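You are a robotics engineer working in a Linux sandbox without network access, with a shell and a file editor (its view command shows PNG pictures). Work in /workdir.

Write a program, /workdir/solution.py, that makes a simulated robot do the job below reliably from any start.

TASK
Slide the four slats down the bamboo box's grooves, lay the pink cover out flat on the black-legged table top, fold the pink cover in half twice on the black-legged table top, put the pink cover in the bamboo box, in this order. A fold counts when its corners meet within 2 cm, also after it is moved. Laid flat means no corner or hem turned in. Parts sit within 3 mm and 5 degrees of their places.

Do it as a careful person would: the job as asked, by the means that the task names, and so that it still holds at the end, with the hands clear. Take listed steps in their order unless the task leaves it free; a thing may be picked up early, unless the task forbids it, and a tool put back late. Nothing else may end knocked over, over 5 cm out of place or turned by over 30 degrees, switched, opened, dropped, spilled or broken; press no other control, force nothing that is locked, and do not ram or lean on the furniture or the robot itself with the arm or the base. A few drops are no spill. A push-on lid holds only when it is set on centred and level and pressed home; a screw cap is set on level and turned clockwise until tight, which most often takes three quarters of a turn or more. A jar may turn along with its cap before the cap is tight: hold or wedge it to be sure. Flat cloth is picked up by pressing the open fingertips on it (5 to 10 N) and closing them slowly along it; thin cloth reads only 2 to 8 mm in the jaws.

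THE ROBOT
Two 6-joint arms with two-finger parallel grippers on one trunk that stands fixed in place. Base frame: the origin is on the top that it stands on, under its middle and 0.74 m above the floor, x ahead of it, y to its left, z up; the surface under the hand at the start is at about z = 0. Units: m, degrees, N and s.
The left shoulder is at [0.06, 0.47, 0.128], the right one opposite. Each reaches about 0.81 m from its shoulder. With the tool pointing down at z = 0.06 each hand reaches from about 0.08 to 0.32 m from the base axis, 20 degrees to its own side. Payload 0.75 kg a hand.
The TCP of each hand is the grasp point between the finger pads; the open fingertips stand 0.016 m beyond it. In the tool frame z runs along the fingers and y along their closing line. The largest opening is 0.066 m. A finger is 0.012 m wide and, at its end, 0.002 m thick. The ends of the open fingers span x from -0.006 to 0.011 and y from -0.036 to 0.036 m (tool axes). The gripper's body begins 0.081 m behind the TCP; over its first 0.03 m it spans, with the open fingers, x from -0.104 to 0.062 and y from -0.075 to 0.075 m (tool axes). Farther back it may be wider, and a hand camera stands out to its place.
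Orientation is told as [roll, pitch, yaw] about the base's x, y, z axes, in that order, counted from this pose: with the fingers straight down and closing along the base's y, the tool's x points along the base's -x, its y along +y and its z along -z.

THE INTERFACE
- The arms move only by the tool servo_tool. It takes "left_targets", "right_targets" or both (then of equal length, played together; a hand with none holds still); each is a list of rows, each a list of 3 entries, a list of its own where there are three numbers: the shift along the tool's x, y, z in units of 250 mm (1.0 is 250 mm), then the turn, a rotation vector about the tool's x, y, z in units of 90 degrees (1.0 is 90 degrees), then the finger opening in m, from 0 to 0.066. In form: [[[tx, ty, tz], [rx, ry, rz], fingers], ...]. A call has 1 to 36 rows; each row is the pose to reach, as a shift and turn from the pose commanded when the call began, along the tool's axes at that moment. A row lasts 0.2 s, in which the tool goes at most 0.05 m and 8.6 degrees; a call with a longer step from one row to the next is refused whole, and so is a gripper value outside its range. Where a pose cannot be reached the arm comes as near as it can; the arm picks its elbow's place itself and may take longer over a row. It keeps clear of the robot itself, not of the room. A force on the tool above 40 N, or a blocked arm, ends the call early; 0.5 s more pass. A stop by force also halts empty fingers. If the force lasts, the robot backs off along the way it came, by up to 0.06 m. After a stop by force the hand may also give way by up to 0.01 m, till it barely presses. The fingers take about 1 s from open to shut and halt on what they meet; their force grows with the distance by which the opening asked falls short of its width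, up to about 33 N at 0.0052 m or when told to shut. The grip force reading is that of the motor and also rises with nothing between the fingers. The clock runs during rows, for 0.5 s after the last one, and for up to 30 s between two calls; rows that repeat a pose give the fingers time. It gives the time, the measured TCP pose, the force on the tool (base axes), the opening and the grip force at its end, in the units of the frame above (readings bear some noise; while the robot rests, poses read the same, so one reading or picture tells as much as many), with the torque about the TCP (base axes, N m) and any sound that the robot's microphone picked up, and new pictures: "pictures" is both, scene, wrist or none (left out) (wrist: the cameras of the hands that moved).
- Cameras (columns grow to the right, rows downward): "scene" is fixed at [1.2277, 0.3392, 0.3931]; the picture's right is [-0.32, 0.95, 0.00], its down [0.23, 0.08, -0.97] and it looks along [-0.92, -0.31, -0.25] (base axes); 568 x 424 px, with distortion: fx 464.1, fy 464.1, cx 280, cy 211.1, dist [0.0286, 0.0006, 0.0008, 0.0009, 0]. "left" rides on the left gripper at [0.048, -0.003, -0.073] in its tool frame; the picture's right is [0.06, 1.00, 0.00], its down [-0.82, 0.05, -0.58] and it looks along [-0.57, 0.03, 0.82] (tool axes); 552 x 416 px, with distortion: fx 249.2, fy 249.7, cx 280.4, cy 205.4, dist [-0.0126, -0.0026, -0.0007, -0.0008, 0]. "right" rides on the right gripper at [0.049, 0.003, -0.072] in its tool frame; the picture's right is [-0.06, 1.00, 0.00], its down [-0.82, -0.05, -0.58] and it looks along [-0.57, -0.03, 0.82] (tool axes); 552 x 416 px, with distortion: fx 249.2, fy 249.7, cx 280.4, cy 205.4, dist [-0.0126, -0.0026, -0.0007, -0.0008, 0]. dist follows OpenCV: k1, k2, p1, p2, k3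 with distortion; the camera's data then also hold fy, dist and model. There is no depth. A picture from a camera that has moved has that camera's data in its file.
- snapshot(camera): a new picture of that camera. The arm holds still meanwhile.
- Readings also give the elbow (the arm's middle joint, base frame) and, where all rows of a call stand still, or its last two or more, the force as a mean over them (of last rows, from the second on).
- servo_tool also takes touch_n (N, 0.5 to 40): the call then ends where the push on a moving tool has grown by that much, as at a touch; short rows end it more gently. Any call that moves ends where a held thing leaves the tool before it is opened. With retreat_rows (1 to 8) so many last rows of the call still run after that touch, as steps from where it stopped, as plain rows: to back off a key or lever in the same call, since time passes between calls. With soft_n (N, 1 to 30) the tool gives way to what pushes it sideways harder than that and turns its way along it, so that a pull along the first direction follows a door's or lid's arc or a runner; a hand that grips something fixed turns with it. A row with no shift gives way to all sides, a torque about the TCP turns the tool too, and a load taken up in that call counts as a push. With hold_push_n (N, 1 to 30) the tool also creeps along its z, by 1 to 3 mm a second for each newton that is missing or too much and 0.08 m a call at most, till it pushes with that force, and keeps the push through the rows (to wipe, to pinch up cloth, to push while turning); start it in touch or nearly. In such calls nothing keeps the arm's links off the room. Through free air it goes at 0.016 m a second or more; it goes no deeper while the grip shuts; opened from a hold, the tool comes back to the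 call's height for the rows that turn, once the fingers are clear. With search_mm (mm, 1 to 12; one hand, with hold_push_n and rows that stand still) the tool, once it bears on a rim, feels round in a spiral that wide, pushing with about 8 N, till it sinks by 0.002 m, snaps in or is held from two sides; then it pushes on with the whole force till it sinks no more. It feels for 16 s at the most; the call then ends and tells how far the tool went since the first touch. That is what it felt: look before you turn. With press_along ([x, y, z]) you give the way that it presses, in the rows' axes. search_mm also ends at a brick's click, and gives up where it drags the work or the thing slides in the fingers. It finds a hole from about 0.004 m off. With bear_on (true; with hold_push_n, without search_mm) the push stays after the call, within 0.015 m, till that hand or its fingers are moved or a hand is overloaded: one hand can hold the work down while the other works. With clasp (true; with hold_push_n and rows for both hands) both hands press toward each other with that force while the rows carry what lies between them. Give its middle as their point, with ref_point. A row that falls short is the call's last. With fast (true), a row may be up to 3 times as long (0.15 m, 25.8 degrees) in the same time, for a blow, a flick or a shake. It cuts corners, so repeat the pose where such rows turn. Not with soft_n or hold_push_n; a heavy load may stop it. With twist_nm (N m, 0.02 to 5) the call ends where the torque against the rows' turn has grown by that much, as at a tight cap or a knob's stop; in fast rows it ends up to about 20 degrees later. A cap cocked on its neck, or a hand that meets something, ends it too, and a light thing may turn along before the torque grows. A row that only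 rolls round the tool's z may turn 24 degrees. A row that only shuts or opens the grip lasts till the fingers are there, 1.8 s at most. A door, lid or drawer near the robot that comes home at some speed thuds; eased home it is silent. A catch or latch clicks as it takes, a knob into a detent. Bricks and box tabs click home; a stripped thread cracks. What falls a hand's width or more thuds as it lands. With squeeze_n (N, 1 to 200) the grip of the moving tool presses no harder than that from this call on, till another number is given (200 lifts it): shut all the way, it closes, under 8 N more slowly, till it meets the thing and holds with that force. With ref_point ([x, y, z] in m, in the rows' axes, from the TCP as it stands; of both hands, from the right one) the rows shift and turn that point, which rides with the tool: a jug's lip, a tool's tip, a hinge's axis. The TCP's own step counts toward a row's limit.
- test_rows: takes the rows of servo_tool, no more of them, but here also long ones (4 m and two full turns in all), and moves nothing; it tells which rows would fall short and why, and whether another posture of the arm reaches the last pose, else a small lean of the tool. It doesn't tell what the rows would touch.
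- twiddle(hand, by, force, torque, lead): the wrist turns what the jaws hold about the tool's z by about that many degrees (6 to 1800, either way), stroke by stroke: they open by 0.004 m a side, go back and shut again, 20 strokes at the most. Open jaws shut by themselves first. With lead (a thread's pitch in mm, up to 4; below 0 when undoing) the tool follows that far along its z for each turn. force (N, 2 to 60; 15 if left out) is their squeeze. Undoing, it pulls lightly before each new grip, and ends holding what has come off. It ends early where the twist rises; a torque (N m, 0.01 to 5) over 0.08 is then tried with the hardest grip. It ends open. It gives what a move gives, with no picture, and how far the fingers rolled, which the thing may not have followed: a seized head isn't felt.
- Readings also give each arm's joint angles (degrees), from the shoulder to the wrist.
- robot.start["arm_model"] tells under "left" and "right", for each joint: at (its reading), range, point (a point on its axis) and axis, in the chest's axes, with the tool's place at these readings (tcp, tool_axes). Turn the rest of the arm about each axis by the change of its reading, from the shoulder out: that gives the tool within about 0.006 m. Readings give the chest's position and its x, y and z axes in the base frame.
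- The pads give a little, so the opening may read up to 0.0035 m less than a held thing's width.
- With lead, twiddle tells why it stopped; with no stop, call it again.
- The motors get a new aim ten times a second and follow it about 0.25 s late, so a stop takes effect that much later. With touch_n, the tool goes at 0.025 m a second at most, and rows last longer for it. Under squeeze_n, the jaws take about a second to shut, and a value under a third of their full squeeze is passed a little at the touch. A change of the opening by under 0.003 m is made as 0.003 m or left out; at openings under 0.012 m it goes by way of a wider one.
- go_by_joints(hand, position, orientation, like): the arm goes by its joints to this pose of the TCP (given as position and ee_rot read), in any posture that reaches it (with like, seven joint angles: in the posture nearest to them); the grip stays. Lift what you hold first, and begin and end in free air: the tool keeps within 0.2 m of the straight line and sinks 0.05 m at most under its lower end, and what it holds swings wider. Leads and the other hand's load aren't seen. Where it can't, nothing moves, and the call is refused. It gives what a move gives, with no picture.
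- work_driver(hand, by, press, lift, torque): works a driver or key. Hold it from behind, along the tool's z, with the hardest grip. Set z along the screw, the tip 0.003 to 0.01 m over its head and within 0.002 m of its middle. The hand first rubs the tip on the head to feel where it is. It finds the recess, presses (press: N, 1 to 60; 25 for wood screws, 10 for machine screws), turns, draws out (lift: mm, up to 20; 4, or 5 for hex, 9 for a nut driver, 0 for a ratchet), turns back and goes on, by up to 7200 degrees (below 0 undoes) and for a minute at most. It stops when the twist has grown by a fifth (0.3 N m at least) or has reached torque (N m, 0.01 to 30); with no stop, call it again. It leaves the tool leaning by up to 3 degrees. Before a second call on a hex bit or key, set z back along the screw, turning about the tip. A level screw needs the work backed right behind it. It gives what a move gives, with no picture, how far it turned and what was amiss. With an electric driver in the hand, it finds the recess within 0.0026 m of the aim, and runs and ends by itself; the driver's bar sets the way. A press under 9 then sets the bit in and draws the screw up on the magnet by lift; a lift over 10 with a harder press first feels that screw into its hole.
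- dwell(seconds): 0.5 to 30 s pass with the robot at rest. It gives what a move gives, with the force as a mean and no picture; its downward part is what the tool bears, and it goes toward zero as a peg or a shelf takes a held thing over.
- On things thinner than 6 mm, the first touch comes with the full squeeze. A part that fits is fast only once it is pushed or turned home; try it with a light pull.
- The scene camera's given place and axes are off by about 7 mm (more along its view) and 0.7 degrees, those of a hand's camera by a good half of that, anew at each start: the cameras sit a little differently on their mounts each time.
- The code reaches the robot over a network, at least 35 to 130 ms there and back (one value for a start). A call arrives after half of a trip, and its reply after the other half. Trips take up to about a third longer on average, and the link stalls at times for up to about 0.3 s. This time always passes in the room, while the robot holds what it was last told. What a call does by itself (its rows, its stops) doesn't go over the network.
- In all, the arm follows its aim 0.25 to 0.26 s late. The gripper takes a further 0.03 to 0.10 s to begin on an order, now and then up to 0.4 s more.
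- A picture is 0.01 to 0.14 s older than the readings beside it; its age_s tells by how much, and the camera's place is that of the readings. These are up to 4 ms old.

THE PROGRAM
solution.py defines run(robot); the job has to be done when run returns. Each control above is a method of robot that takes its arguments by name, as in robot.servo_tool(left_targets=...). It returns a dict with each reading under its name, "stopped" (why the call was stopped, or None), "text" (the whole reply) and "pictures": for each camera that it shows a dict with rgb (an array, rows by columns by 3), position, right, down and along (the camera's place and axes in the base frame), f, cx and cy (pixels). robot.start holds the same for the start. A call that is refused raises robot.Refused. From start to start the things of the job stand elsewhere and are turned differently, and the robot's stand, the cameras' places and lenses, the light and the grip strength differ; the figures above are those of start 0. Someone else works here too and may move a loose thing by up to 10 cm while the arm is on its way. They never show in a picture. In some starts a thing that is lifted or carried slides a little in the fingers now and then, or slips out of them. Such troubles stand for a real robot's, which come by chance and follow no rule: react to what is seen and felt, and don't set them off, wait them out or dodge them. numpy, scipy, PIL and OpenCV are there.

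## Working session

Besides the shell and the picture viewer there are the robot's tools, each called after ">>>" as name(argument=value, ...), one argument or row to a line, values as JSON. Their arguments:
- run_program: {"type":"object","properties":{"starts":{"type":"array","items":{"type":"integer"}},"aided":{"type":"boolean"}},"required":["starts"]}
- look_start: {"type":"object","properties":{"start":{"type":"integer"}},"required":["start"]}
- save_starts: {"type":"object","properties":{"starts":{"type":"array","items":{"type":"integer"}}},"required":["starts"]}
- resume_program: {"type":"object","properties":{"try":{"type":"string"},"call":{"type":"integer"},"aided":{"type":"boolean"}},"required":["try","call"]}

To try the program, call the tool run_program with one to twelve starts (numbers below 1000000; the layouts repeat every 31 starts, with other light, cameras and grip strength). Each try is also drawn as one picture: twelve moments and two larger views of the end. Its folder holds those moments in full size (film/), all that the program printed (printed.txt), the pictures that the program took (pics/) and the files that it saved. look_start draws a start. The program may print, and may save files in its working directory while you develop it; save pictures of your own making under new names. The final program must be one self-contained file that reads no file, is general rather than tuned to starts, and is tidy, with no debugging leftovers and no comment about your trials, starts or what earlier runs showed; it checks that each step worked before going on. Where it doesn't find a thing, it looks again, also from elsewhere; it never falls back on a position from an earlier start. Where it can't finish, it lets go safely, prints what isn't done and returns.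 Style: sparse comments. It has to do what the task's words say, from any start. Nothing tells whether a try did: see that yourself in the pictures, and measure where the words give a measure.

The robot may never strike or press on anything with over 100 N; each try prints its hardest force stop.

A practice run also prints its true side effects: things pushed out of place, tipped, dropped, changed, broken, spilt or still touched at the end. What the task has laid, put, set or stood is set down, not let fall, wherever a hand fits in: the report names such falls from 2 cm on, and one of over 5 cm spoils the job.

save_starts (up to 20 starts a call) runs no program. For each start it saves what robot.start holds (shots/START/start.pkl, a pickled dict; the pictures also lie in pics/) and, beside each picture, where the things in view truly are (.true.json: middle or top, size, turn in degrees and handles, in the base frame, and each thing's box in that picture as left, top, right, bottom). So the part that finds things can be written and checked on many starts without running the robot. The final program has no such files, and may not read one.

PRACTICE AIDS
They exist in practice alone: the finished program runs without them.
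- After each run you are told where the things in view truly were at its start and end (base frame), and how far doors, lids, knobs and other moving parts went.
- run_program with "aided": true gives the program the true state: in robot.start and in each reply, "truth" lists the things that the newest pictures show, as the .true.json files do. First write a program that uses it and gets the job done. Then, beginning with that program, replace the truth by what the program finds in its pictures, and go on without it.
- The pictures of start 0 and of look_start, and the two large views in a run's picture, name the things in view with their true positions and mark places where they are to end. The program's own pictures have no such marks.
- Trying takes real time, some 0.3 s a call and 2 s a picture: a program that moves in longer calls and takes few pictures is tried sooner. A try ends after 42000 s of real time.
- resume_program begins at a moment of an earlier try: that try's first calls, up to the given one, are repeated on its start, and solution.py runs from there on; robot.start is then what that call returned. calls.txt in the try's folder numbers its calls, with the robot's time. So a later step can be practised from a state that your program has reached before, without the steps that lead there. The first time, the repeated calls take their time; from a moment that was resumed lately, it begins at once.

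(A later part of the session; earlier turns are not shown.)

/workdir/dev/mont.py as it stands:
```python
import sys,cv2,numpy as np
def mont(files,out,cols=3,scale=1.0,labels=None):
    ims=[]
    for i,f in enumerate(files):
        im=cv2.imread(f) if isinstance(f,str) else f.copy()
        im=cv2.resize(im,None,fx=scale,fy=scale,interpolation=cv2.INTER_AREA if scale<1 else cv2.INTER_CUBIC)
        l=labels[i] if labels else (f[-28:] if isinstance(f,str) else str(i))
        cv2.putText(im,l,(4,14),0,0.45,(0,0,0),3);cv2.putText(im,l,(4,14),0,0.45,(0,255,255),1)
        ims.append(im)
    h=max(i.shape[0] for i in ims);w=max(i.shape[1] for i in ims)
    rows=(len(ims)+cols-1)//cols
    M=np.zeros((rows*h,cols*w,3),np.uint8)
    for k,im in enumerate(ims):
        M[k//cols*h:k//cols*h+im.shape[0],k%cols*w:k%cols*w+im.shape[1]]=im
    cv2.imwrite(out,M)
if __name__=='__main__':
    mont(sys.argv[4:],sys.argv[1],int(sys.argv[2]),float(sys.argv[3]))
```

View /workdir/dev/m.png

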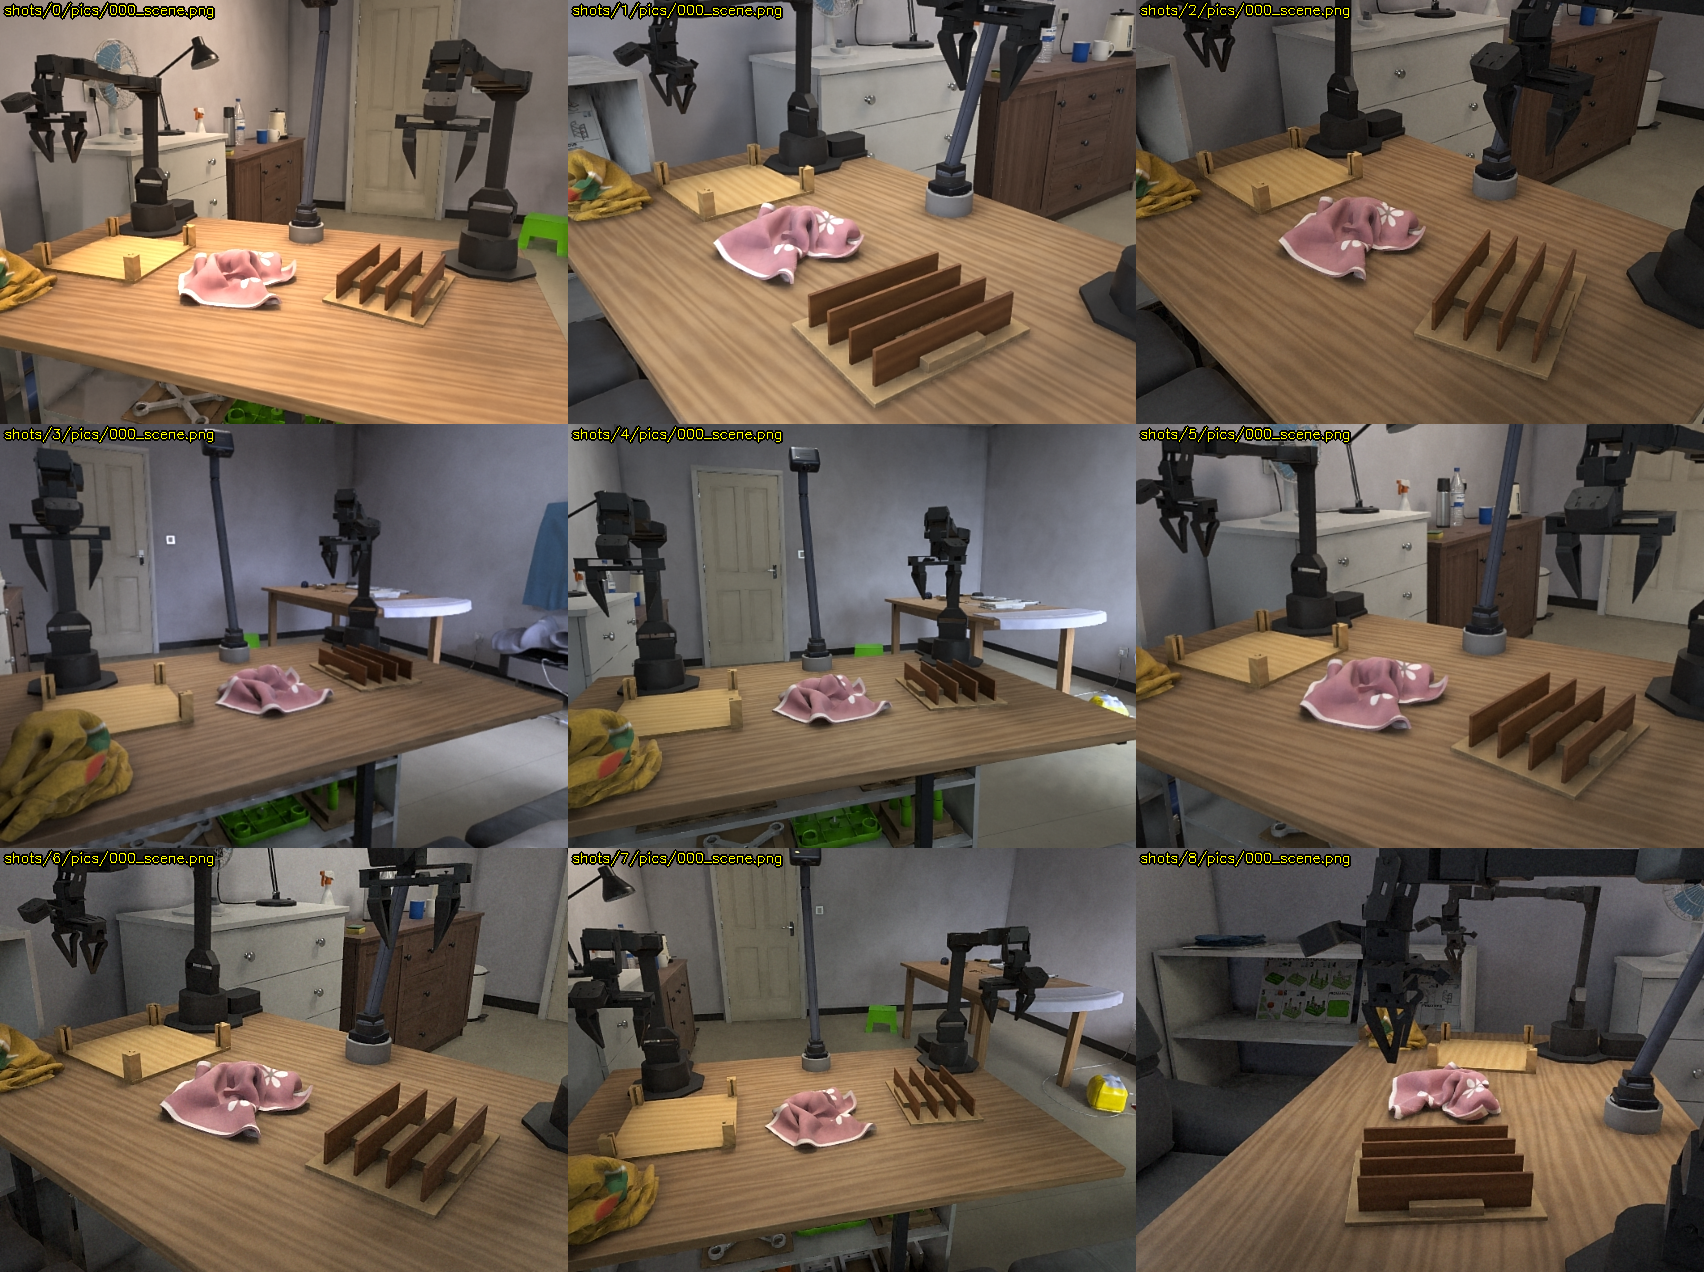

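```bash
cd /workdir; python3 dev/mont.py dev/m.png 5 0.65 shots/{9..38}/pics/000_scene.png; python3 dev/mont.py dev/m2.png 4 0.8 shots/{1,2,3,4,5,6}/pics/000_{left,right}.png
python3 - <<'E'
import json,pickle,numpy as np
np.set_printoptions(precision=2,suppress=True)
for s in range(40):
    d=pickle.load(open(f'shots/{s}/start.pkl','rb'))
    t=json.load(open(f'shots/{s}/pics/000_scene.true.json'))['things']
    c=[x for x in t if x['name']=='pink cover'][0]
    p=d['pictures']['scene'];w=d['pictures']['left']
    print(s,p['position'],p['along'],p['f'],p['rgb'].shape[:2],w['f'],w['rgb'].shape[:2],d['left_position'],d['right_position'],d['chest position'],d['arm_model']['left']['point'][0], c['own_corners'][1])
E
```

```text
0 [1.23 0.34 0.39] [-0.92 -0.31 -0.25] 464.1 (424, 568) 249.2 (416, 552) [0.3803, 0.3421, 0.2709] [0.3968, -0.4706, 0.2668] [0.0001, 0.0, 0.1281] [0.06, 0.47, -0.048] [0.318, -0.106, 0.003]
1 [0.86 0.76 0.46] [-0.57 -0.73 -0.38] 562.8 (424, 568) 249.2 (416, 552) [0.2915, 0.3004, 0.3357] [0.3961, -0.4694, 0.2046] [0.0, -0.0, 0.128] [0.06, 0.47, -0.048] [0.318, -0.106, 0.003]
2 [0.92 0.68 0.53] [-0.62 -0.63 -0.46] 547.0 (424, 568) 249.2 (416, 552) [0.3143, 0.2763, 0.2774] [0.3967, -0.471, 0.2736] [0.0001, 0.0, 0.1281] [0.06, 0.47, -0.048] [0.318, -0.106, 0.003]
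3 [ 1.23 -0.48  0.35] [-0.87  0.45 -0.19] 417.6 (424, 568) 249.2 (416, 552) [0.2868, 0.2078, 0.2925] [0.397, -0.4707, 0.2884] [0.0001, -0.0001, 0.1282] [0.06, 0.47, -0.048] [0.318, -0.106, 0.003]
4 [ 1.3  -0.29  0.34] [-0.94  0.29 -0.18] 409.9 (424, 568) 249.2 (416, 552) [0.3373, 0.2482, 0.265] [0.3965, -0.4703, 0.2598] [-0.0, -0.0001, 0.1278] [0.06, 0.47, -0.048] [0.318, -0.106, 0.003]
5 [1.13 0.51 0.41] [-0.81 -0.5  -0.3 ] 562.8 (424, 568) 249.2 (416, 552) [0.3918, 0.342, 0.2552] [0.3964, -0.4693, 0.2501] [0.0, 0.0001, 0.128] [0.06, 0.47, -0.048] [0.318, -0.106, 0.003]
6 [1.04 0.61 0.44] [-0.72 -0.6  -0.35] 562.8 (424, 568) 249.2 (416, 552) [0.2744, 0.2236, 0.3206] [0.396, -0.4694, 0.2048] [0.0001, 0.0, 0.128] [0.06, 0.47, -0.048] [0.318, -0.106, 0.003]
7 [ 1.26 -0.2   0.52] [-0.9   0.22 -0.38] 393.4 (424, 568) 249.2 (416, 552) [0.3954, 0.4284, 0.267] [0.3969, -0.4698, 0.2623] [-0.0, -0.0002, 0.128] [0.06, 0.47, -0.048] [0.318, -0.106, 0.003]
8 [0.25 0.92 0.4 ] [ 0.17 -0.94 -0.31] 488.6 (424, 568) 249.2 (416, 552) [0.3747, 0.3807, 0.2472] [0.3962, -0.4697, 0.243] [-0.0001, -0.0001, 0.128] [0.06, 0.47, -0.048] [0.318, -0.106, 0.003]
9 [ 1.23 -0.28  0.56] [-0.87  0.29 -0.41] 402.8 (424, 568) 249.2 (416, 552) [0.4037, 0.3283, 0.2159] [0.3958, -0.4701, 0.2113] [-0.0001, -0.0001, 0.128] [0.06, 0.47, -0.048] [0.318, -0.106, 0.003]
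10 [1.12 0.51 0.47] [-0.79 -0.49 -0.37] 562.8 (424, 568) 249.2 (416, 552) [0.3985, 0.295, 0.2155] [0.396, -0.4696, 0.2109] [0.0, 0.0, 0.128] [0.06, 0.47, -0.048] [0.318, -0.106, 0.003]
11 [1.28 0.2  0.38] [-0.96 -0.17 -0.22] 430.0 (424, 568) 249.2 (416, 552) [0.4062, 0.4039, 0.2714] [0.3967, -0.4693, 0.267] [-0.0, 0.0002, 0.1282] [0.06, 0.47, -0.048] [0.318, -0.106, 0.003]
12 [1.15 0.45 0.5 ] [-0.82 -0.42 -0.4 ] 517.5 (424, 568) 249.2 (416, 552) [0.3141, 0.2768, 0.2588] [0.3966, -0.4706, 0.2533] [-0.0, 0.0001, 0.1278] [0.06, 0.47, -0.048] [0.318, -0.106, 0.003]
13 [ 1.02 -0.69  0.55] [-0.69  0.61 -0.4 ] 423.5 (424, 568) 249.2 (416, 552) [0.3185, 0.2718, 0.286] [0.3969, -0.4694, 0.2809] [-0.0001, 0.0001, 0.128] [0.06, 0.47, -0.048] [0.318, -0.106, 0.003]
14 [0.87 1.06 0.73] [-0.46 -0.75 -0.48] 562.8 (424, 568) 249.2 (416, 552) [0.2881, 0.2071, 0.2997] [0.3968, -0.4708, 0.2949] [0.0001, 0.0001, 0.1279] [0.06, 0.47, -0.048] [0.318, -0.106, 0.003]
15 [ 1.22 -0.49  0.34] [-0.87  0.46 -0.18] 417.2 (424, 568) 249.2 (416, 552) [0.3109, 0.2804, 0.3329] [0.3958, -0.4704, 0.2045] [-0.0, -0.0, 0.1279] [0.06, 0.47, -0.048] [0.318, -0.106, 0.003]
16 [1.16 0.42 0.49] [-0.83 -0.39 -0.38] 498.5 (424, 568) 249.2 (416, 552) [0.3331, 0.3705, 0.2627] [0.3966, -0.4709, 0.2591] [-0.0, -0.0001, 0.128] [0.06, 0.47, -0.048] [0.318, -0.106, 0.003]
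17 [1.15 0.5  0.38] [-0.83 -0.49 -0.25] 556.5 (424, 568) 249.2 (416, 552) [0.3406, 0.2432, 0.2656] [0.3968, -0.4704, 0.263] [-0.0002, 0.0001, 0.128] [0.06, 0.47, -0.048] [0.318, -0.106, 0.003]
18 [ 1.31 -0.14  0.39] [-0.96  0.16 -0.23] 403.2 (424, 568) 249.2 (416, 552) [0.3274, 0.3165, 0.3221] [0.3956, -0.4693, 0.2047] [0.0001, -0.0, 0.1281] [0.06, 0.47, -0.048] [0.318, -0.106, 0.003]
19 [ 1.14 -0.49  0.57] [-0.77  0.47 -0.43] 420.6 (424, 568) 249.2 (416, 552) [0.3641, 0.3268, 0.2701] [0.3968, -0.4695, 0.266] [-0.0001, -0.0001, 0.128] [0.06, 0.47, -0.048] [0.318, -0.106, 0.003]
20 [1.24 0.21 0.51] [-0.91 -0.16 -0.38] 430.9 (424, 568) 249.2 (416, 552) [0.3734, 0.3874, 0.3106] [0.3959, -0.4697, 0.2047] [-0.0, 0.0001, 0.1279] [0.06, 0.47, -0.048] [0.318, -0.106, 0.003]
21 [1.27 0.27 0.34] [-0.96 -0.23 -0.17] 446.1 (424, 568) 249.2 (416, 552) [0.4011, 0.3878, 0.239] [0.3963, -0.4695, 0.2341] [0.0001, -0.0001, 0.128] [0.06, 0.47, -0.048] [0.318, -0.106, 0.003]
22 [1.07 0.55 0.49] [-0.74 -0.53 -0.41] 562.8 (424, 568) 249.2 (416, 552) [0.4129, 0.3846, 0.2553] [0.3965, -0.4703, 0.2511] [-0.0001, 0.0001, 0.1281] [0.06, 0.47, -0.048] [0.318, -0.106, 0.003]
23 [ 1.24 -0.21  0.58] [-0.88  0.23 -0.42] 402.9 (424, 568) 249.2 (416, 552) [0.3164, 0.2742, 0.3304] [0.3957, -0.4709, 0.2044] [-0.0, 0.0, 0.1281] [0.06, 0.47, -0.048] [0.318, -0.106, 0.003]
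24 [ 1.18 -0.53  0.45] [-0.82  0.49 -0.3 ] 421.5 (424, 568) 249.2 (416, 552) [0.3764, 0.3417, 0.2901] [0.3968, -0.4696, 0.2852] [0.0, -0.0001, 0.128] [0.06, 0.47, -0.048] [0.318, -0.106, 0.003]
25 [1.16 0.37 0.56] [-0.82 -0.34 -0.46] 478.4 (424, 568) 249.2 (416, 552) [0.3355, 0.2503, 0.269] [0.3967, -0.4696, 0.2645] [-0.0001, -0.0, 0.1282] [0.06, 0.47, -0.048] [0.318, -0.106, 0.003]
26 [1.27 0.1  0.51] [-0.93 -0.06 -0.36] 414.1 (424, 568) 249.2 (416, 552) [0.2998, 0.292, 0.3028] [0.3954, -0.4699, 0.2045] [-0.0002, 0.0002, 0.1279] [0.06, 0.47, -0.048] [0.318, -0.106, 0.003]
27 [1.26 0.27 0.37] [-0.95 -0.23 -0.21] 443.8 (424, 568) 249.2 (416, 552) [0.3296, 0.2586, 0.2804] [0.3964, -0.4693, 0.2756] [0.0001, 0.0001, 0.128] [0.06, 0.47, -0.048] [0.318, -0.106, 0.003]
28 [ 1.16 -0.55  0.47] [-0.8   0.5  -0.32] 418.3 (424, 568) 249.2 (416, 552) [0.2877, 0.3039, 0.3261] [0.3956, -0.4698, 0.2044] [-0.0003, -0.0001, 0.1281] [0.06, 0.47, -0.048] [0.318, -0.106, 0.003]
29 [1.29 0.12 0.41] [-0.97 -0.09 -0.24] 416.4 (424, 568) 249.2 (416, 552) [0.3581, 0.3238, 0.2768] [0.3967, -0.4696, 0.2731] [-0.0, -0.0001, 0.1278] [0.06, 0.47, -0.048] [0.318, -0.106, 0.003]
30 [1.12 0.53 0.4 ] [-0.8  -0.53 -0.29] 562.8 (424, 568) 249.2 (416, 552) [0.2764, 0.2217, 0.3158] [0.3952, -0.4699, 0.2043] [-0.0001, 0.0001, 0.1281] [0.06, 0.47, -0.048] [0.318, -0.106, 0.003]
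31 [ 1.26 -0.02  0.56] [-0.91  0.06 -0.41] 396.8 (424, 568) 249.2 (416, 552) [0.3567, 0.3892, 0.2478] [0.3965, -0.4707, 0.2437] [0.0001, -0.0, 0.1279] [0.06, 0.47, -0.048] [0.318, -0.106, 0.003]
32 [1.21 0.37 0.44] [-0.89 -0.34 -0.31] 472.9 (424, 568) 249.2 (416, 552) [0.3412, 0.2427, 0.2721] [0.3968, -0.4696, 0.2688] [-0.0001, 0.0001, 0.1282] [0.06, 0.47, -0.048] [0.318, -0.106, 0.003]
33 [1.27 0.25 0.35] [-0.96 -0.21 -0.18] 441.6 (424, 568) 249.2 (416, 552) [0.3074, 0.2838, 0.281] [0.3969, -0.4708, 0.2766] [-0.0001, -0.0001, 0.128] [0.06, 0.47, -0.048] [0.318, -0.106, 0.003]
34 [1.21 0.22 0.59] [-0.87 -0.18 -0.46] 425.0 (424, 568) 249.2 (416, 552) [0.3258, 0.2626, 0.2874] [0.3966, -0.4709, 0.2827] [0.0, 0.0001, 0.1277] [0.06, 0.47, -0.048] [0.318, -0.106, 0.003]
35 [0.35 0.9  0.5 ] [ 0.07 -0.91 -0.4 ] 550.3 (424, 568) 249.2 (416, 552) [0.2717, 0.2277, 0.3096] [0.3954, -0.4702, 0.2043] [0.0002, -0.0, 0.128] [0.06, 0.47, -0.048] [0.318, -0.106, 0.003]
36 [1.23 0.18 0.56] [-0.89 -0.13 -0.43] 424.6 (424, 568) 249.2 (416, 552) [0.2917, 0.3003, 0.3086] [0.3956, -0.4695, 0.2042] [-0.0001, -0.0001, 0.128] [0.06, 0.47, -0.048] [0.318, -0.106, 0.003]
37 [ 0.21 -1.02  0.42] [ 0.01  0.93 -0.37] 521.6 (424, 568) 249.2 (416, 552) [0.3102, 0.2807, 0.3392] [0.3958, -0.4693, 0.2049] [-0.0001, 0.0001, 0.1281] [0.06, 0.47, -0.048] [0.318, -0.106, 0.003]
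38 [ 1.42 -0.74  0.62] [-0.79  0.51 -0.34] 562.8 (424, 568) 249.2 (416, 552) [0.3579, 0.2988, 0.2157] [0.3962, -0.4698, 0.2111] [0.0001, -0.0001, 0.128] [0.06, 0.47, -0.048] [0.318, -0.106, 0.003]
39 [1.26 0.29 0.32] [-0.96 -0.26 -0.14] 453.8 (424, 568) 249.2 (416, 552) [0.3943, 0.4213, 0.2787] [0.3968, -0.4697, 0.275] [-0.0, 0.0001, 0.128] [0.06, 0.47, -0.048] [0.318, -0.106, 0.003]
```

View /workdir/dev/m.png

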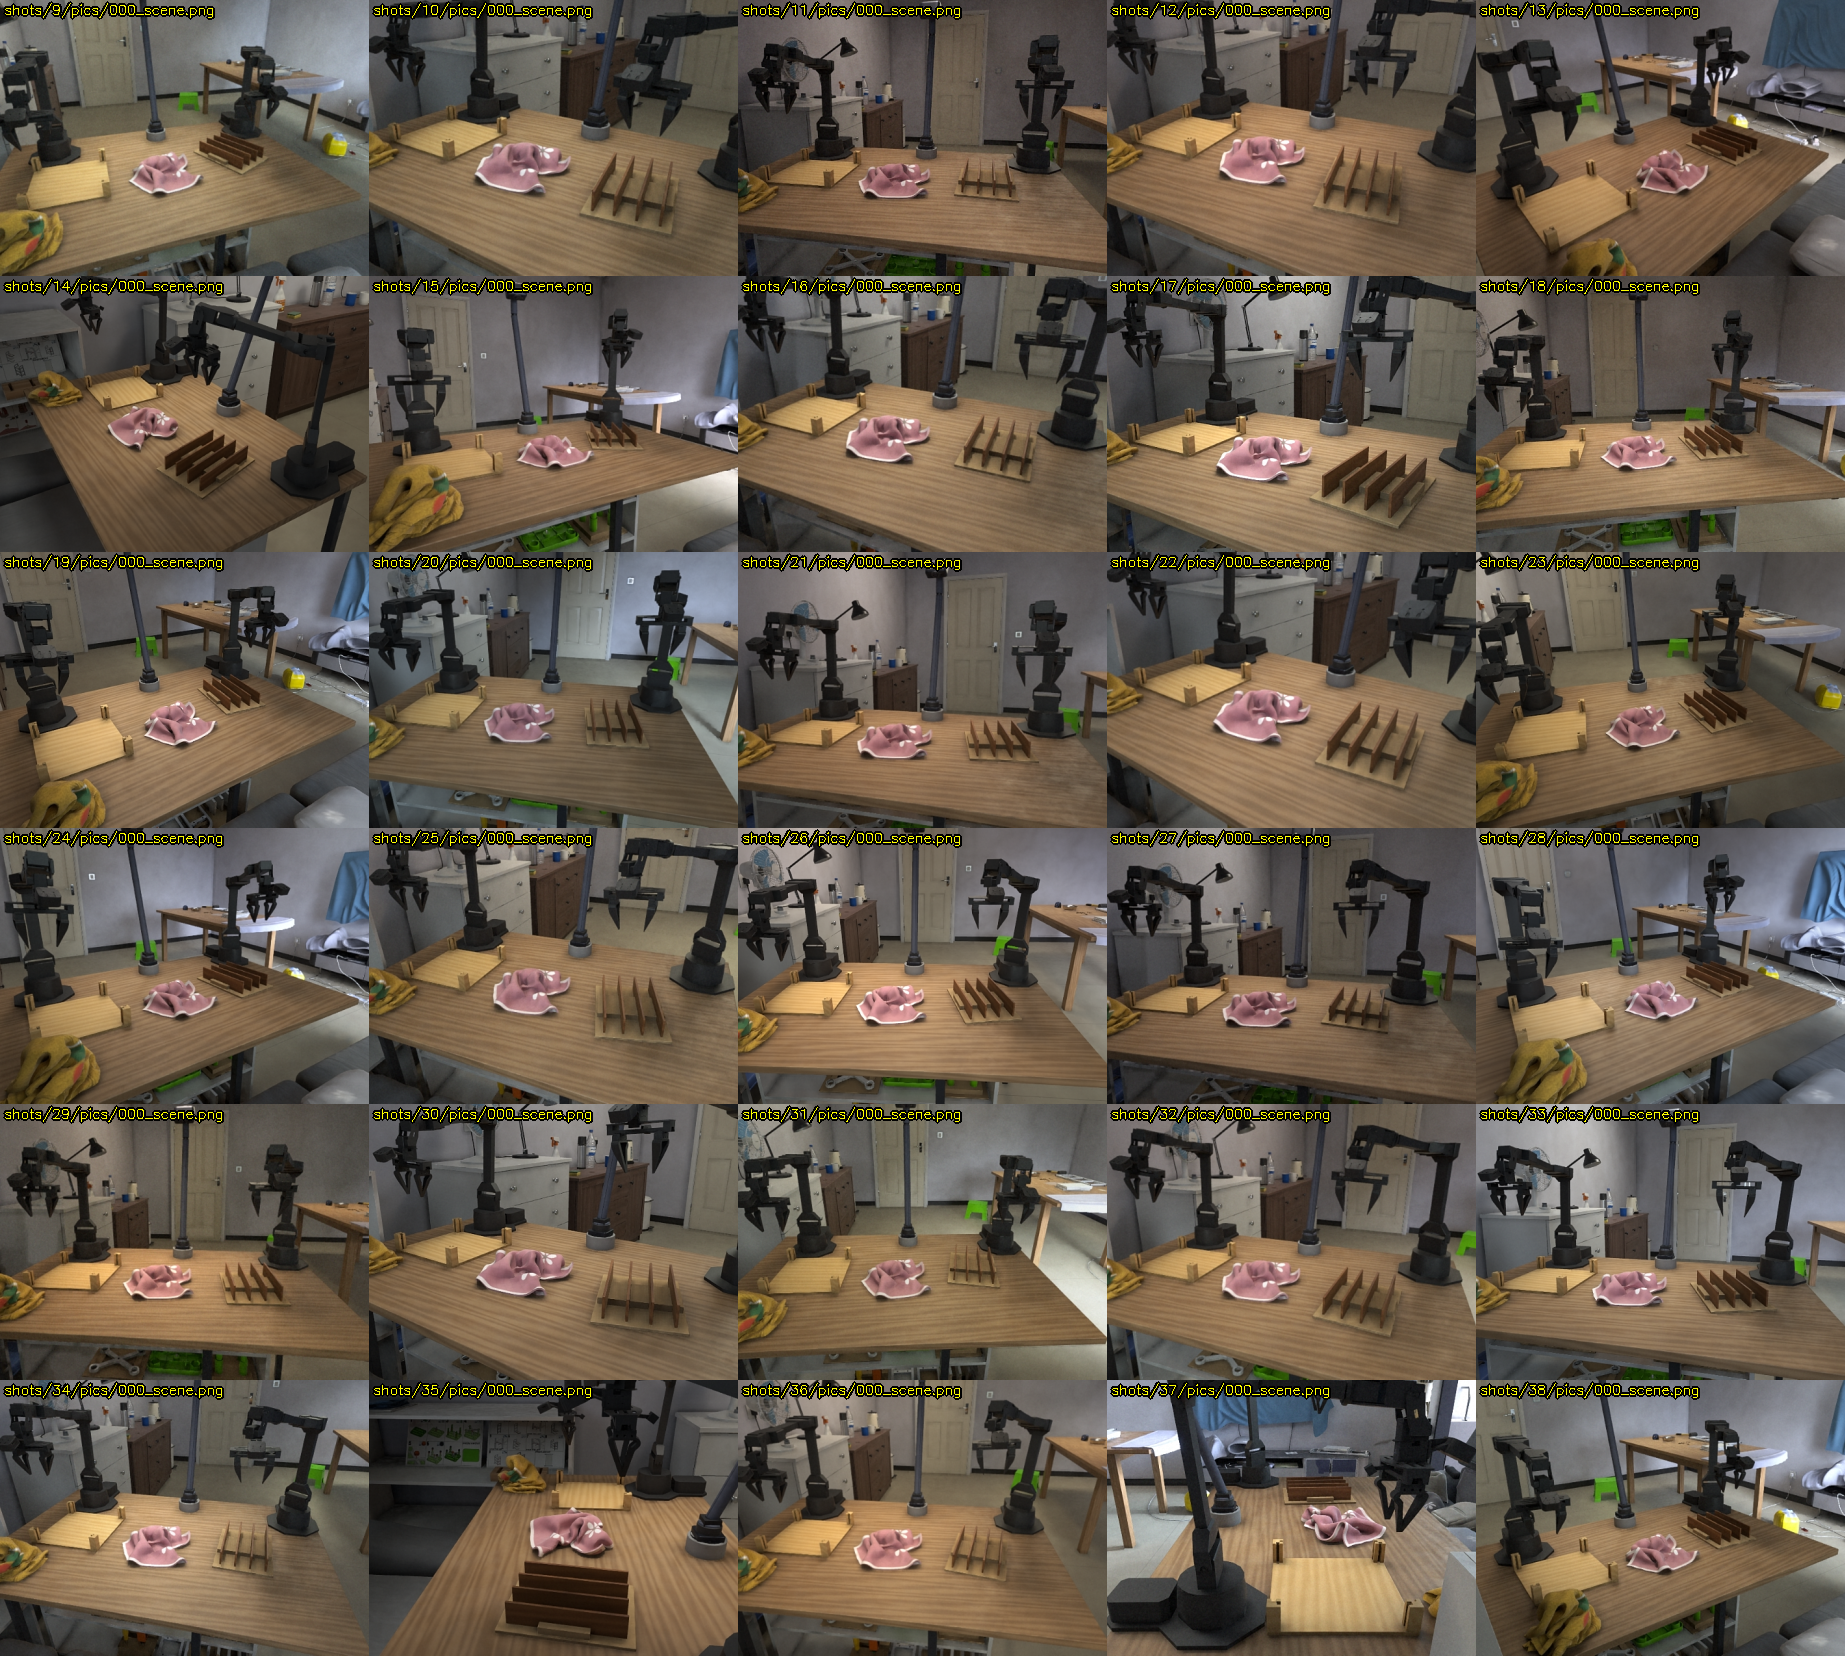

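View /workdir/dev/m2.png

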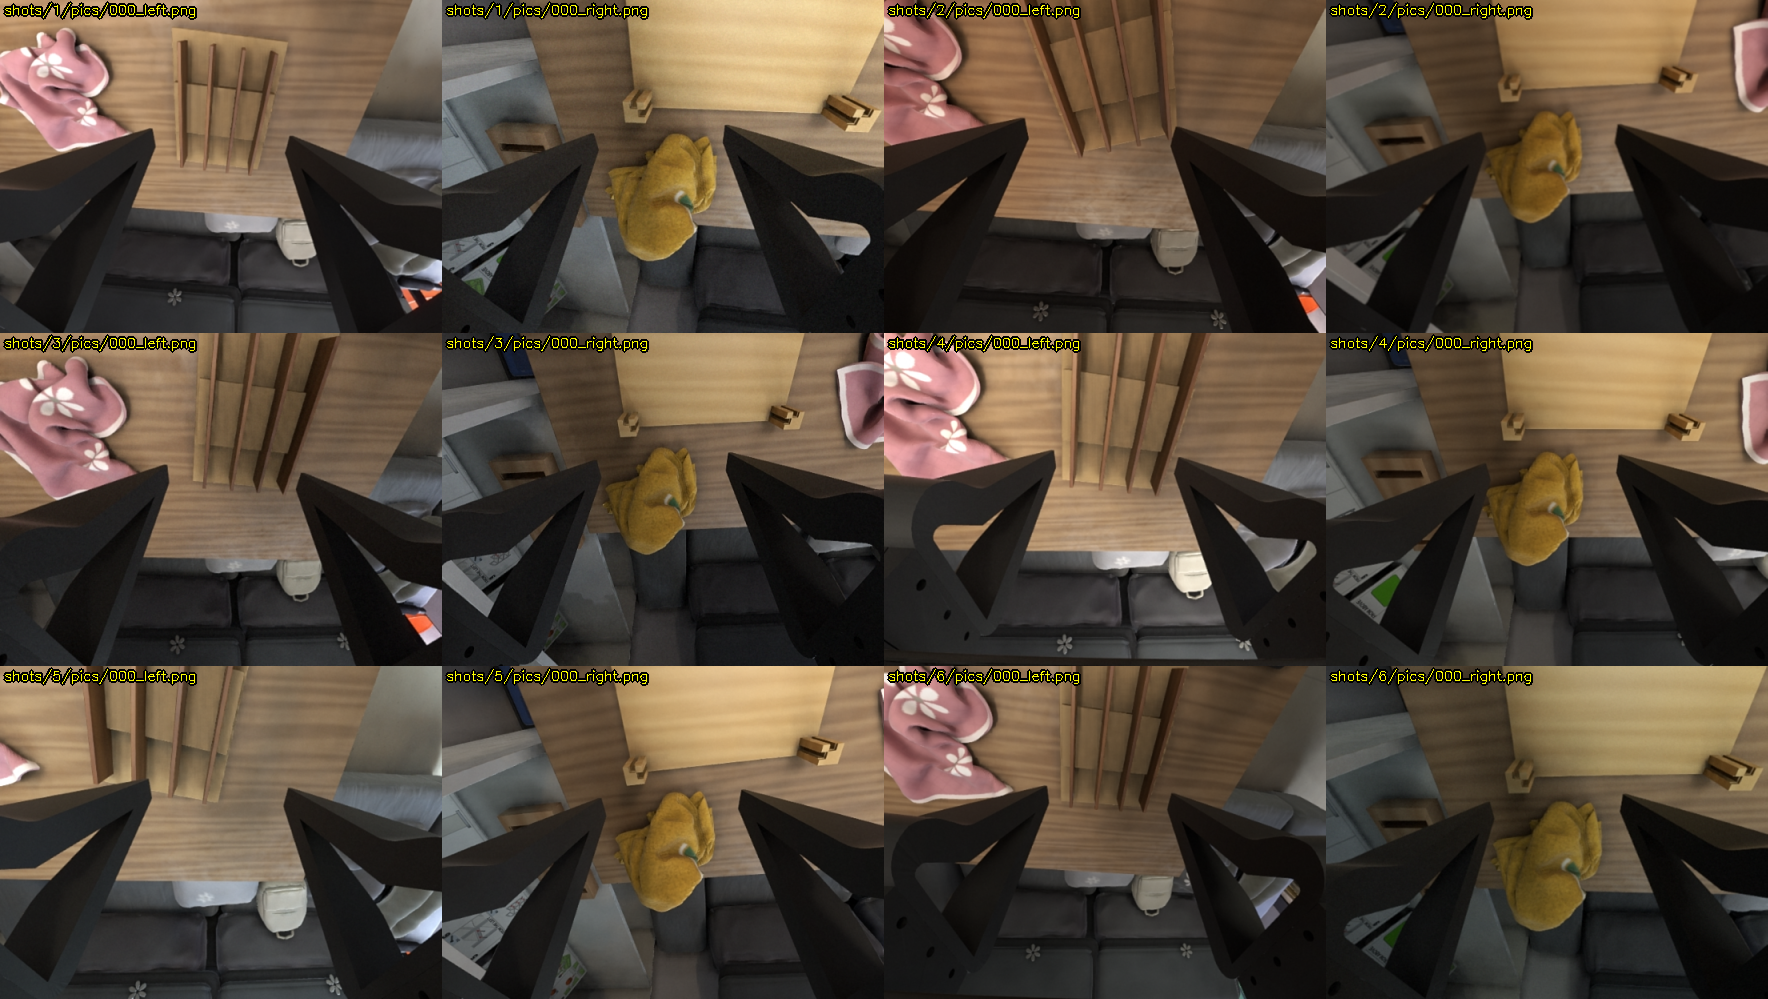

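```bash
cd /workdir; cat > dev/base0.py <<'E'
import math, pickle, time
import numpy as np, cv2
from scipy.spatial.transform import Rotation as Rot
np.set_printoptions(precision=4, suppress=True, linewidth=160)
R0 = np.diag([-1.0, 1.0, -1.0])
def rpy(r=0, p=0, y=0):
    return Rot.from_euler('xyz', [r, p, y], degrees=True).as_matrix() @ R0
def to_rpy(R):
    return Rot.from_matrix(R @ R0).as_euler('xyz', degrees=True)
def rv(R): return Rot.from_matrix(R).as_rotvec()
def mat(v): return Rot.from_rotvec(v).as_matrix()
LOG = []
class Bot:
    def __init__(s, robot):
        s.r = robot; s.last = robot.start
        s.cmd = {h: s.meas(h) for h in ('left', 'right')}
        s.g = {h: 0.066 for h in s.cmd}
    def meas(s, h):
        return np.array(s.last[h + '_position']), rpy(*s.last[h + '_ee_rot'])
    def log(s, tag, rep):
        LOG.append((tag, {k: v for k, v in rep.items()}))
    def save(s):
        pickle.dump(LOG, open('log.pkl', 'wb'))
    def move(s, step=0.04, turn=8.0, hold=0, tag='', **kw):
        goals = {h: kw.pop(h) for h in ('left', 'right') if h in kw}
        n = 1
        for h, (p, R, g) in goals.items():
            p0, Rc = s.cmd[h]
            n = max(n, math.ceil(np.linalg.norm(p - p0) / step), math.ceil(np.degrees(np.linalg.norm(rv(Rc.T @ R))) / turn))
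        path = {}
        for h, (p, R, g) in goals.items():
            p0, Rc = s.cmd[h]; w = rv(Rc.T @ R)
            path[h] = [(p0 + (np.array(p) - p0) * min(1, i / n), Rc @ mat(w * min(1, i / n)), s.g[h] if g is None else g) for i in range(1, n + 1 + hold)]
        N = n + hold
        for a in range(0, N, 36):
            args = dict(kw)
            if a + 36 < N: args.pop('pictures', None)
            for h in path:
                p0, Rc = s.cmd[h]
                args[h + '_targets'] = [[(Rc.T @ (p - p0) / 0.25).tolist(), (rv(Rc.T @ R) / (math.pi / 2)).tolist(), float(g)] for p, R, g in path[h][a:a + 36]]
            rep = s.r.servo_tool(**args); s.last = rep
            for h in path:
                p, R, g = path[h][a:a + 36][-1]; s.cmd[h] = (p, R); s.g[h] = g
            s.log(tag, rep)
            if rep['stopped']: print('STOP', rep['text']); break
        for h in goals:
            p, R = s.meas(h)
            print(tag, h, 't', rep['time'], 'err', (p - s.cmd[h][0]) * 1000, np.degrees(rv(R @ s.cmd[h][1].T)), 'F', rep[h + '_wrist_force'], 'w', rep[h + '_gripper_width'])
        return rep
    def snap(s, cam, tag=''):
        rep = s.r.snapshot(camera=cam); s.log(tag, rep); return rep
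E
cat > dev/e1.py <<'E'
def run(robot):
    print(robot.start.keys()); print(robot.start.get('truth'))
    b = Bot(robot); A = np.array
    r = b.move(right=(A([.30, -.40, .28]), rpy(0, 25, 0), None), left=(A([.29, .27, .25]), rpy(0, 25, 0), None), pictures='both', tag='a')
    print(r['text']); print(r.keys()); print(r.get('truth'))
    b.move(right=(A([.36, -.30, .10]), rpy(0, 0, 0), None), left=(A([.29, .25, .12]), rpy(0, 0, -12), None), pictures='wrist', tag='b')
    b.move(right=(A([.42, -.28, .085]), rpy(0, 20, 0), None), left=(A([.29, .25, .12]), rpy(0, 30, -12), None), pictures='wrist', tag='c')
    b.move(right=(A([.305, -.28, .12]), rpy(0, 0, 0), None), left=(A([.33, .05, .22]), rpy(0, 0, -60), None), pictures='wrist', tag='d')
    b.move(right=(A([.305, -.28, .12]), rpy(0, 30, 0), None), left=(A([.33, .05, .22]), rpy(0, 0, -90), None), pictures='wrist', tag='e')
    r = b.move(right=(A([.305, -.18, .25]), rpy(0, 0, 60), 0.0), left=(A([.33, .15, .30]), rpy(0, 0, -90), 0.0), pictures='both', tag='f')
    r = robot.test_rows(left_targets=[[[0, 0, 0], [0, 0, 0], 0.0], [[-1, 0, 0], [0, 0, 0], 0.0], [[-2, 0, 0], [0, 0, 0], 0.0]])
    print(r)
    r = robot.snapshot(camera='left'); print(r.keys(), r['text'])
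    b.save()
E
cat dev/base0.py dev/e1.py > solution.py
```

```text
(no output)
```

>>> run_program(
  starts=[0],
  aided=true,
)

```text
start 0: the program ran to its end; ended at 11 s after 8 calls; force stops 0; side effects: none; picture: runs/004_start0/film.png
truly, at the start (base frame, m): side slat middle [0.304, 0.346, 0.034], turned -12.0 degrees; side slat middle [0.293, 0.298, 0.034], turned -12.0 degrees; side slat middle [0.282, 0.249, 0.034], turned -12.0 degrees; side slat middle [0.271, 0.2, 0.034], turned -12.0 degrees; pink cover middle [0.355, -0.059, 0.021], its own corners [[0.281, 0.054, 0.04], [0.318, -0.106, 0.003], [0.369, -0.193, 0.003], [0.449, 0.079, 0.01]], 32% lying open; bamboo box top [0.305, -0.4, 0.009], turned 0.0 degrees; bamboo box middle [0.305, -0.4, 0.031], turned -90.0 degrees; slat insert middle [0.288, 0.273, 0.012], turned -102.0 degrees; yellow t-shirt middle [0.594, -0.5, 0.035], its own corners (two of the hem, then the upper outer ends) [[0.513, -0.495, 0.002], [0.589, -0.477, 0.001], [0.61, -0.598, 0.001], [0.533, -0.427, 0.003]], the middle of its top edge [0.686, -0.552, 0.002], 17% lying open
truly, at the end (base frame, m): side slat middle [0.304, 0.346, 0.034], turned -12.0 degrees; side slat middle [0.293, 0.298, 0.034], turned -12.0 degrees; side slat middle [0.282, 0.249, 0.034], turned -12.0 degrees; side slat middle [0.271, 0.2, 0.034], turned -12.0 degrees; pink cover middle [0.355, -0.059, 0.021], its own corners [[0.281, 0.054, 0.04], [0.318, -0.106, 0.003], [0.369, -0.193, 0.003], [0.449, 0.079, 0.01]], 32% lying open; bamboo box top [0.305, -0.4, 0.009], turned 0.0 degrees; slat insert middle [0.288, 0.273, 0.012], turned -102.0 degrees; bamboo box middle [0.305, -0.4, 0.031], turned -90.0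 degrees
t t 3.1 err [ 1.1 -1.   6.1] [-0.0002 -0.2    -0.1   ] F [2.0, 0.5, 1.8] w 0.0659
c left t 4.4 err [-1.   0.8  1.4] [-0.0593 -1.1121 -0.1983] F [-3.7, 2.7, -1.0] w 0.0659
c right t 4.4 err [-1.8 -2.3  1.1] [-0.4718 -0.5992 -0.0314] F [-5.4, -1.6, -0.7] w 0.0659
d left t 6.6 err [0.6 1.4 0.1] [ 0.0647 -0.3095  0.5003] F [-4.6, 6.1, -3.5] w 0.0659
d right t 6.6 err [ 2.1 -0.5 -5.1] [-1.0009  0.4982  0.2044] F [3.4, 1.1, 1.2] w 0.0659
e left t 8.0 err [ 1.5  0.3 -2.4] [ 0.5007 -0.3991  0.1983] F [2.5, -3.3, 2.8] w 0.0659
e right t 8.0 err [-0.3 -1.2  0. ] [-0.4339 -0.4     0.2485] F [-4.0, -1.7, -0.1] w 0.0659
f left t 10.4 err [  2.3  -6.6 -10.5] [1.0996 0.2019 0.2019] F [3.8, -4.8, 2.4] w 0.0
f right t 10.4 err [  0.1  -0.8 -13.2] [-2.2613  1.0847 -0.3956] F [0.3, 0.1, -1.5] w 0.0
{'stopped': None, 'text': 'left hand would fall short: row 2, 3 (row 2: joint 5 at its end (1 is at the shoulder); short by 0.175 m and 0.0 degrees; no clear posture reaches the last pose from here)', 'left hand would fall short': 'row 2, 3 (row 2: joint 5 at its end (1 is at the shoulder); short by 0.175 m and 0.0 degrees; no clear posture reaches the last pose from here)', 'truth': [{'name': 'side slat', 'centre': [0.304, 0.346, 0.034], 'size': [0.237, 0.006, 0.052], 'yaw': -12.0, 'tilt': 0, 'foot_top_z': [0.008, 0.06]}, {'name': 'side slat', 'centre': [0.293, 0.298, 0.034], 'size': [0.237, 0.006, 0.052], 'yaw': -12.0, 'tilt': 0, 'foot_top_z': [0.008, 0.06]}, {'name': 'side slat', 'centre': [0.282, 0.249, 0.034], 'size': [0.237, 0.006, 0.052], 'yaw': -12.0, 'tilt': 0, 'foot_top_z': [0.008, 0.06]}, {'name': 'side slat', 'centre': [0.271, 0.2, 0.034], 'size': [0.237, 0.006, 0.052], 'yaw': -12.0, 'tilt': 0, 'foot_top_z': [0.008, 0.06]}, {'name': 'pink cover', 'centre': [0.355, -0.059, 0.021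], 'corners': [[0.449, 0.079, 0.01], [0.281, 0.054, 0.04], [0.308, -0.164, 0.013], [0.492, -0.112, 0.022]], 'top_z': 0.07, 'own_corners': [[0.281, 0.054, 0.04], [0.318, -0.106, 0.003], [0.369, -0.193, 0.003], [0.449, 0.079, 0.01]], 'lies_open': 0.32}, {'name': 'bamboo box', 'top': [0.305, -0.4, 0.009], 'size': [0.236, 0.236], 'yaw': 0.0}, {'name': 'slat insert', 'centre': [0.288, 0.273, 0.012], 'size': [0.2, 0.27, 0.024], 'yaw': -102.0, 'tilt': 0, 'foot_top_z': [0.0, 0.024]}, {'name': 'bamboo box', 'centre': [0.305, -0.4, 0.031], 'size': [0.274, 0.274, 0.062], 'yaw': -90.0, 'tilt': 0, 'foot_top_z': [0.0, 0.062]}], 'pictures': {}}
dict_keys(['stopped', 'text', 'taken', 'truth', 'pictures']) taken
```

```bash
cd /workdir; ls runs/004_start0 runs/004_start0/pics; cat runs/004_start0/calls.txt | cut -c1-200; cut -c1-300 runs/004_start0/printed.txt | head -50; python3 dev/mont.py dev/m.png 3 1 runs/004_start0/pics/*_{right,left}.png
```

```text
runs/004_start0:
calls.txt
film
film.png
log.pkl
pics
printed.txt
solution.py

runs/004_start0/pics:
000_left.json
000_left.png
000_right.json
000_right.png
000_scene.json
000_scene.png
001_left.json
001_left.png
001_right.json
001_right.png
001_scene.json
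001_scene.png
002_left.json
002_left.png
002_right.json
002_right.png
003_left.json
003_left.png
003_right.json
003_right.png
004_left.json
004_left.png
004_right.json
004_right.png
006_left.json
006_left.png
006_right.json
006_right.png
007_left.json
007_left.png
007_right.json
007_right.png
007_scene.json
007_scene.png
009_left.json
009_left.png
1 1.3 s servo_tool
2 3.1 s servo_tool
3 4.4 s servo_tool
4 6.6 s servo_tool
5 8.0 s servo_tool
6 10.4 s servo_tool
7 10.5 s test_rows
8 10.5 s snapshot
dict_keys(['stopped', 'text', 'time', 'left_position', 'left_ee_rot', 'left_wrist_force', 'left_torque', 'left_gripper_width', 'left_grip_force', 'left_joint angles', 'left_elbow', 'right_position', 'right_ee_rot', 'right_wrist_force', 'right_torque', 'right_gripper_width', 'right_grip_force', 'righ
[{'name': 'side slat', 'centre': [0.304, 0.346, 0.034], 'size': [0.237, 0.006, 0.052], 'yaw': -12.0, 'tilt': 0, 'foot_top_z': [0.008, 0.06]}, {'name': 'side slat', 'centre': [0.293, 0.298, 0.034], 'size': [0.237, 0.006, 0.052], 'yaw': -12.0, 'tilt': 0, 'foot_top_z': [0.008, 0.06]}, {'name': 'side sl
a left t 1.3 err [2.3 2.4 4.7] [-0.368  -1.6994 -0.0363] F [0.2, -1.0, 1.6] w 0.0659
a right t 1.3 err [ 5.8 -1.9 -2.4] [-0.5447 -0.2995  0.1521] F [4.1, 0.9, 1.1] w 0.0659
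time: 1.3
left_position: [0.2923, 0.2724, 0.2547]
left_ee_rot: [-0.4, 23.3, -0.2]
left_wrist_force: [0.2, -1.0, 1.6]
left_torque: [-0.02, -0.15, 0.05]
left_gripper_width: 0.0659
left_grip_force: 0.0
left_joint angles: [32.2, 1.7, 0.0, 86.0, 13.5, 111.6, 34.9]
left_elbow: [0.1179, 0.4331, 0.4259]
right_position: [0.3058, -0.4019, 0.2776]
right_ee_rot: [-0.6, 24.7, -0.1]
right_wrist_force: [4.1, 0.9, 1.1]
right_torque: [0.02, -0.12, 0.03]
right_gripper_width: 0.0659
right_grip_force: 0.1
right_joint angles: [12.0, -4.1, 0.0, 88.8, 5.1, 119.5, 13.5]
right_elbow: [0.0971, -0.462, 0.4321]
left joints allow a turn about the tool's z of: [210.0, -140.0]
right joints allow a turn about the tool's z of: [160.0, -180.0]
chest position: [0.0001, 0.0, 0.1281]
chest axes: [[1.0, 0.0, 0.0], [0.0, 1.0, 0.0], [0.0, 0.0, 1.0]]
dict_keys(['stopped', 'text', 'time', 'left_position', 'left_ee_rot', 'left_wrist_force', 'left_torque', 'left_gripper_width', 'left_grip_force', 'left_joint angles', 'left_elbow', 'right_position', 'right_ee_rot', 'right_wrist_force', 'right_torque', 'right_gripper_width', 'right_grip_force', 'righ
[{'name': 'side slat', 'centre': [0.304, 0.346, 0.034], 'size': [0.237, 0.006, 0.052], 'yaw': -12.0, 'tilt': 0, 'foot_top_z': [0.008, 0.06]}, {'name': 'side slat', 'centre': [0.293, 0.298, 0.034], 'size': [0.237, 0.006, 0.052], 'yaw': -12.0, 'tilt': 0, 'foot_top_z': [0.008, 0.06]}, {'name': 'side sl
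b left t 3.1 err [ 0.8  0.7 -3.5] [ 0.9904  0.8118 -0.007 ] F [3.2, -2.7, 0.0] w 0.0659
b right t 3.1 err [ 1.1 -1.   6.1] [-0.0002 -0.2    -0.1   ] F [2.0, 0.5, 1.8] w 0.0659
c left t 4.4 err [-1.   0.8  1.4] [-0.0593 -1.1121 -0.1983] F [-3.7, 2.7, -1.0] w 0.0659
c right t 4.4 err [-1.8 -2.3  1.1] [-0.4718 -0.5992 -0.0314] F [-5.4, -1.6, -0.7] w 0.0659
d left t 6.6 err [0.6 1.4 0.1] [ 0.0647 -0.3095  0.5003] F [-4.6, 6.1, -3.5] w 0.0659
d right t 6.6 err [ 2.1 -0.5 -5.1] [-1.0009  0.4982  0.2044] F [3.4, 1.1, 1.2] w 0.0659
e left t 8.0 err [ 1.5  0.3 -2.4] [ 0.5007 -0.3991  0.1983] F [2.5, -3.3, 2.8] w 0.0659
e right t 8.0 err [-0.3 -1.2  0. ] [-0.4339 -0.4     0.2485] F [-4.0, -1.7, -0.1] w 0.0659
f left t 10.4 err [  2.3  -6.6 -10.5] [1.0996 0.2019 0.2019] F [3.8, -4.8, 2.4] w 0.0
f right t 10.4 err [  0.1  -0.8 -13.2] [-2.2613  1.0847 -0.3956] F [0.3, 0.1, -1.5] w 0.0
{'stopped': None, 'text': 'left hand would fall short: row 2, 3 (row 2: joint 5 at its end (1 is at the shoulder); short by 0.175 m and 0.0 degrees; no clear posture reaches the last pose from here)', 'left hand would fall short': 'row 2, 3 (row 2: joint 5 at its end (1 is at the shoulder); short by
dict_keys(['stopped', 'text', 'taken', 'truth', 'pictures']) taken
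```

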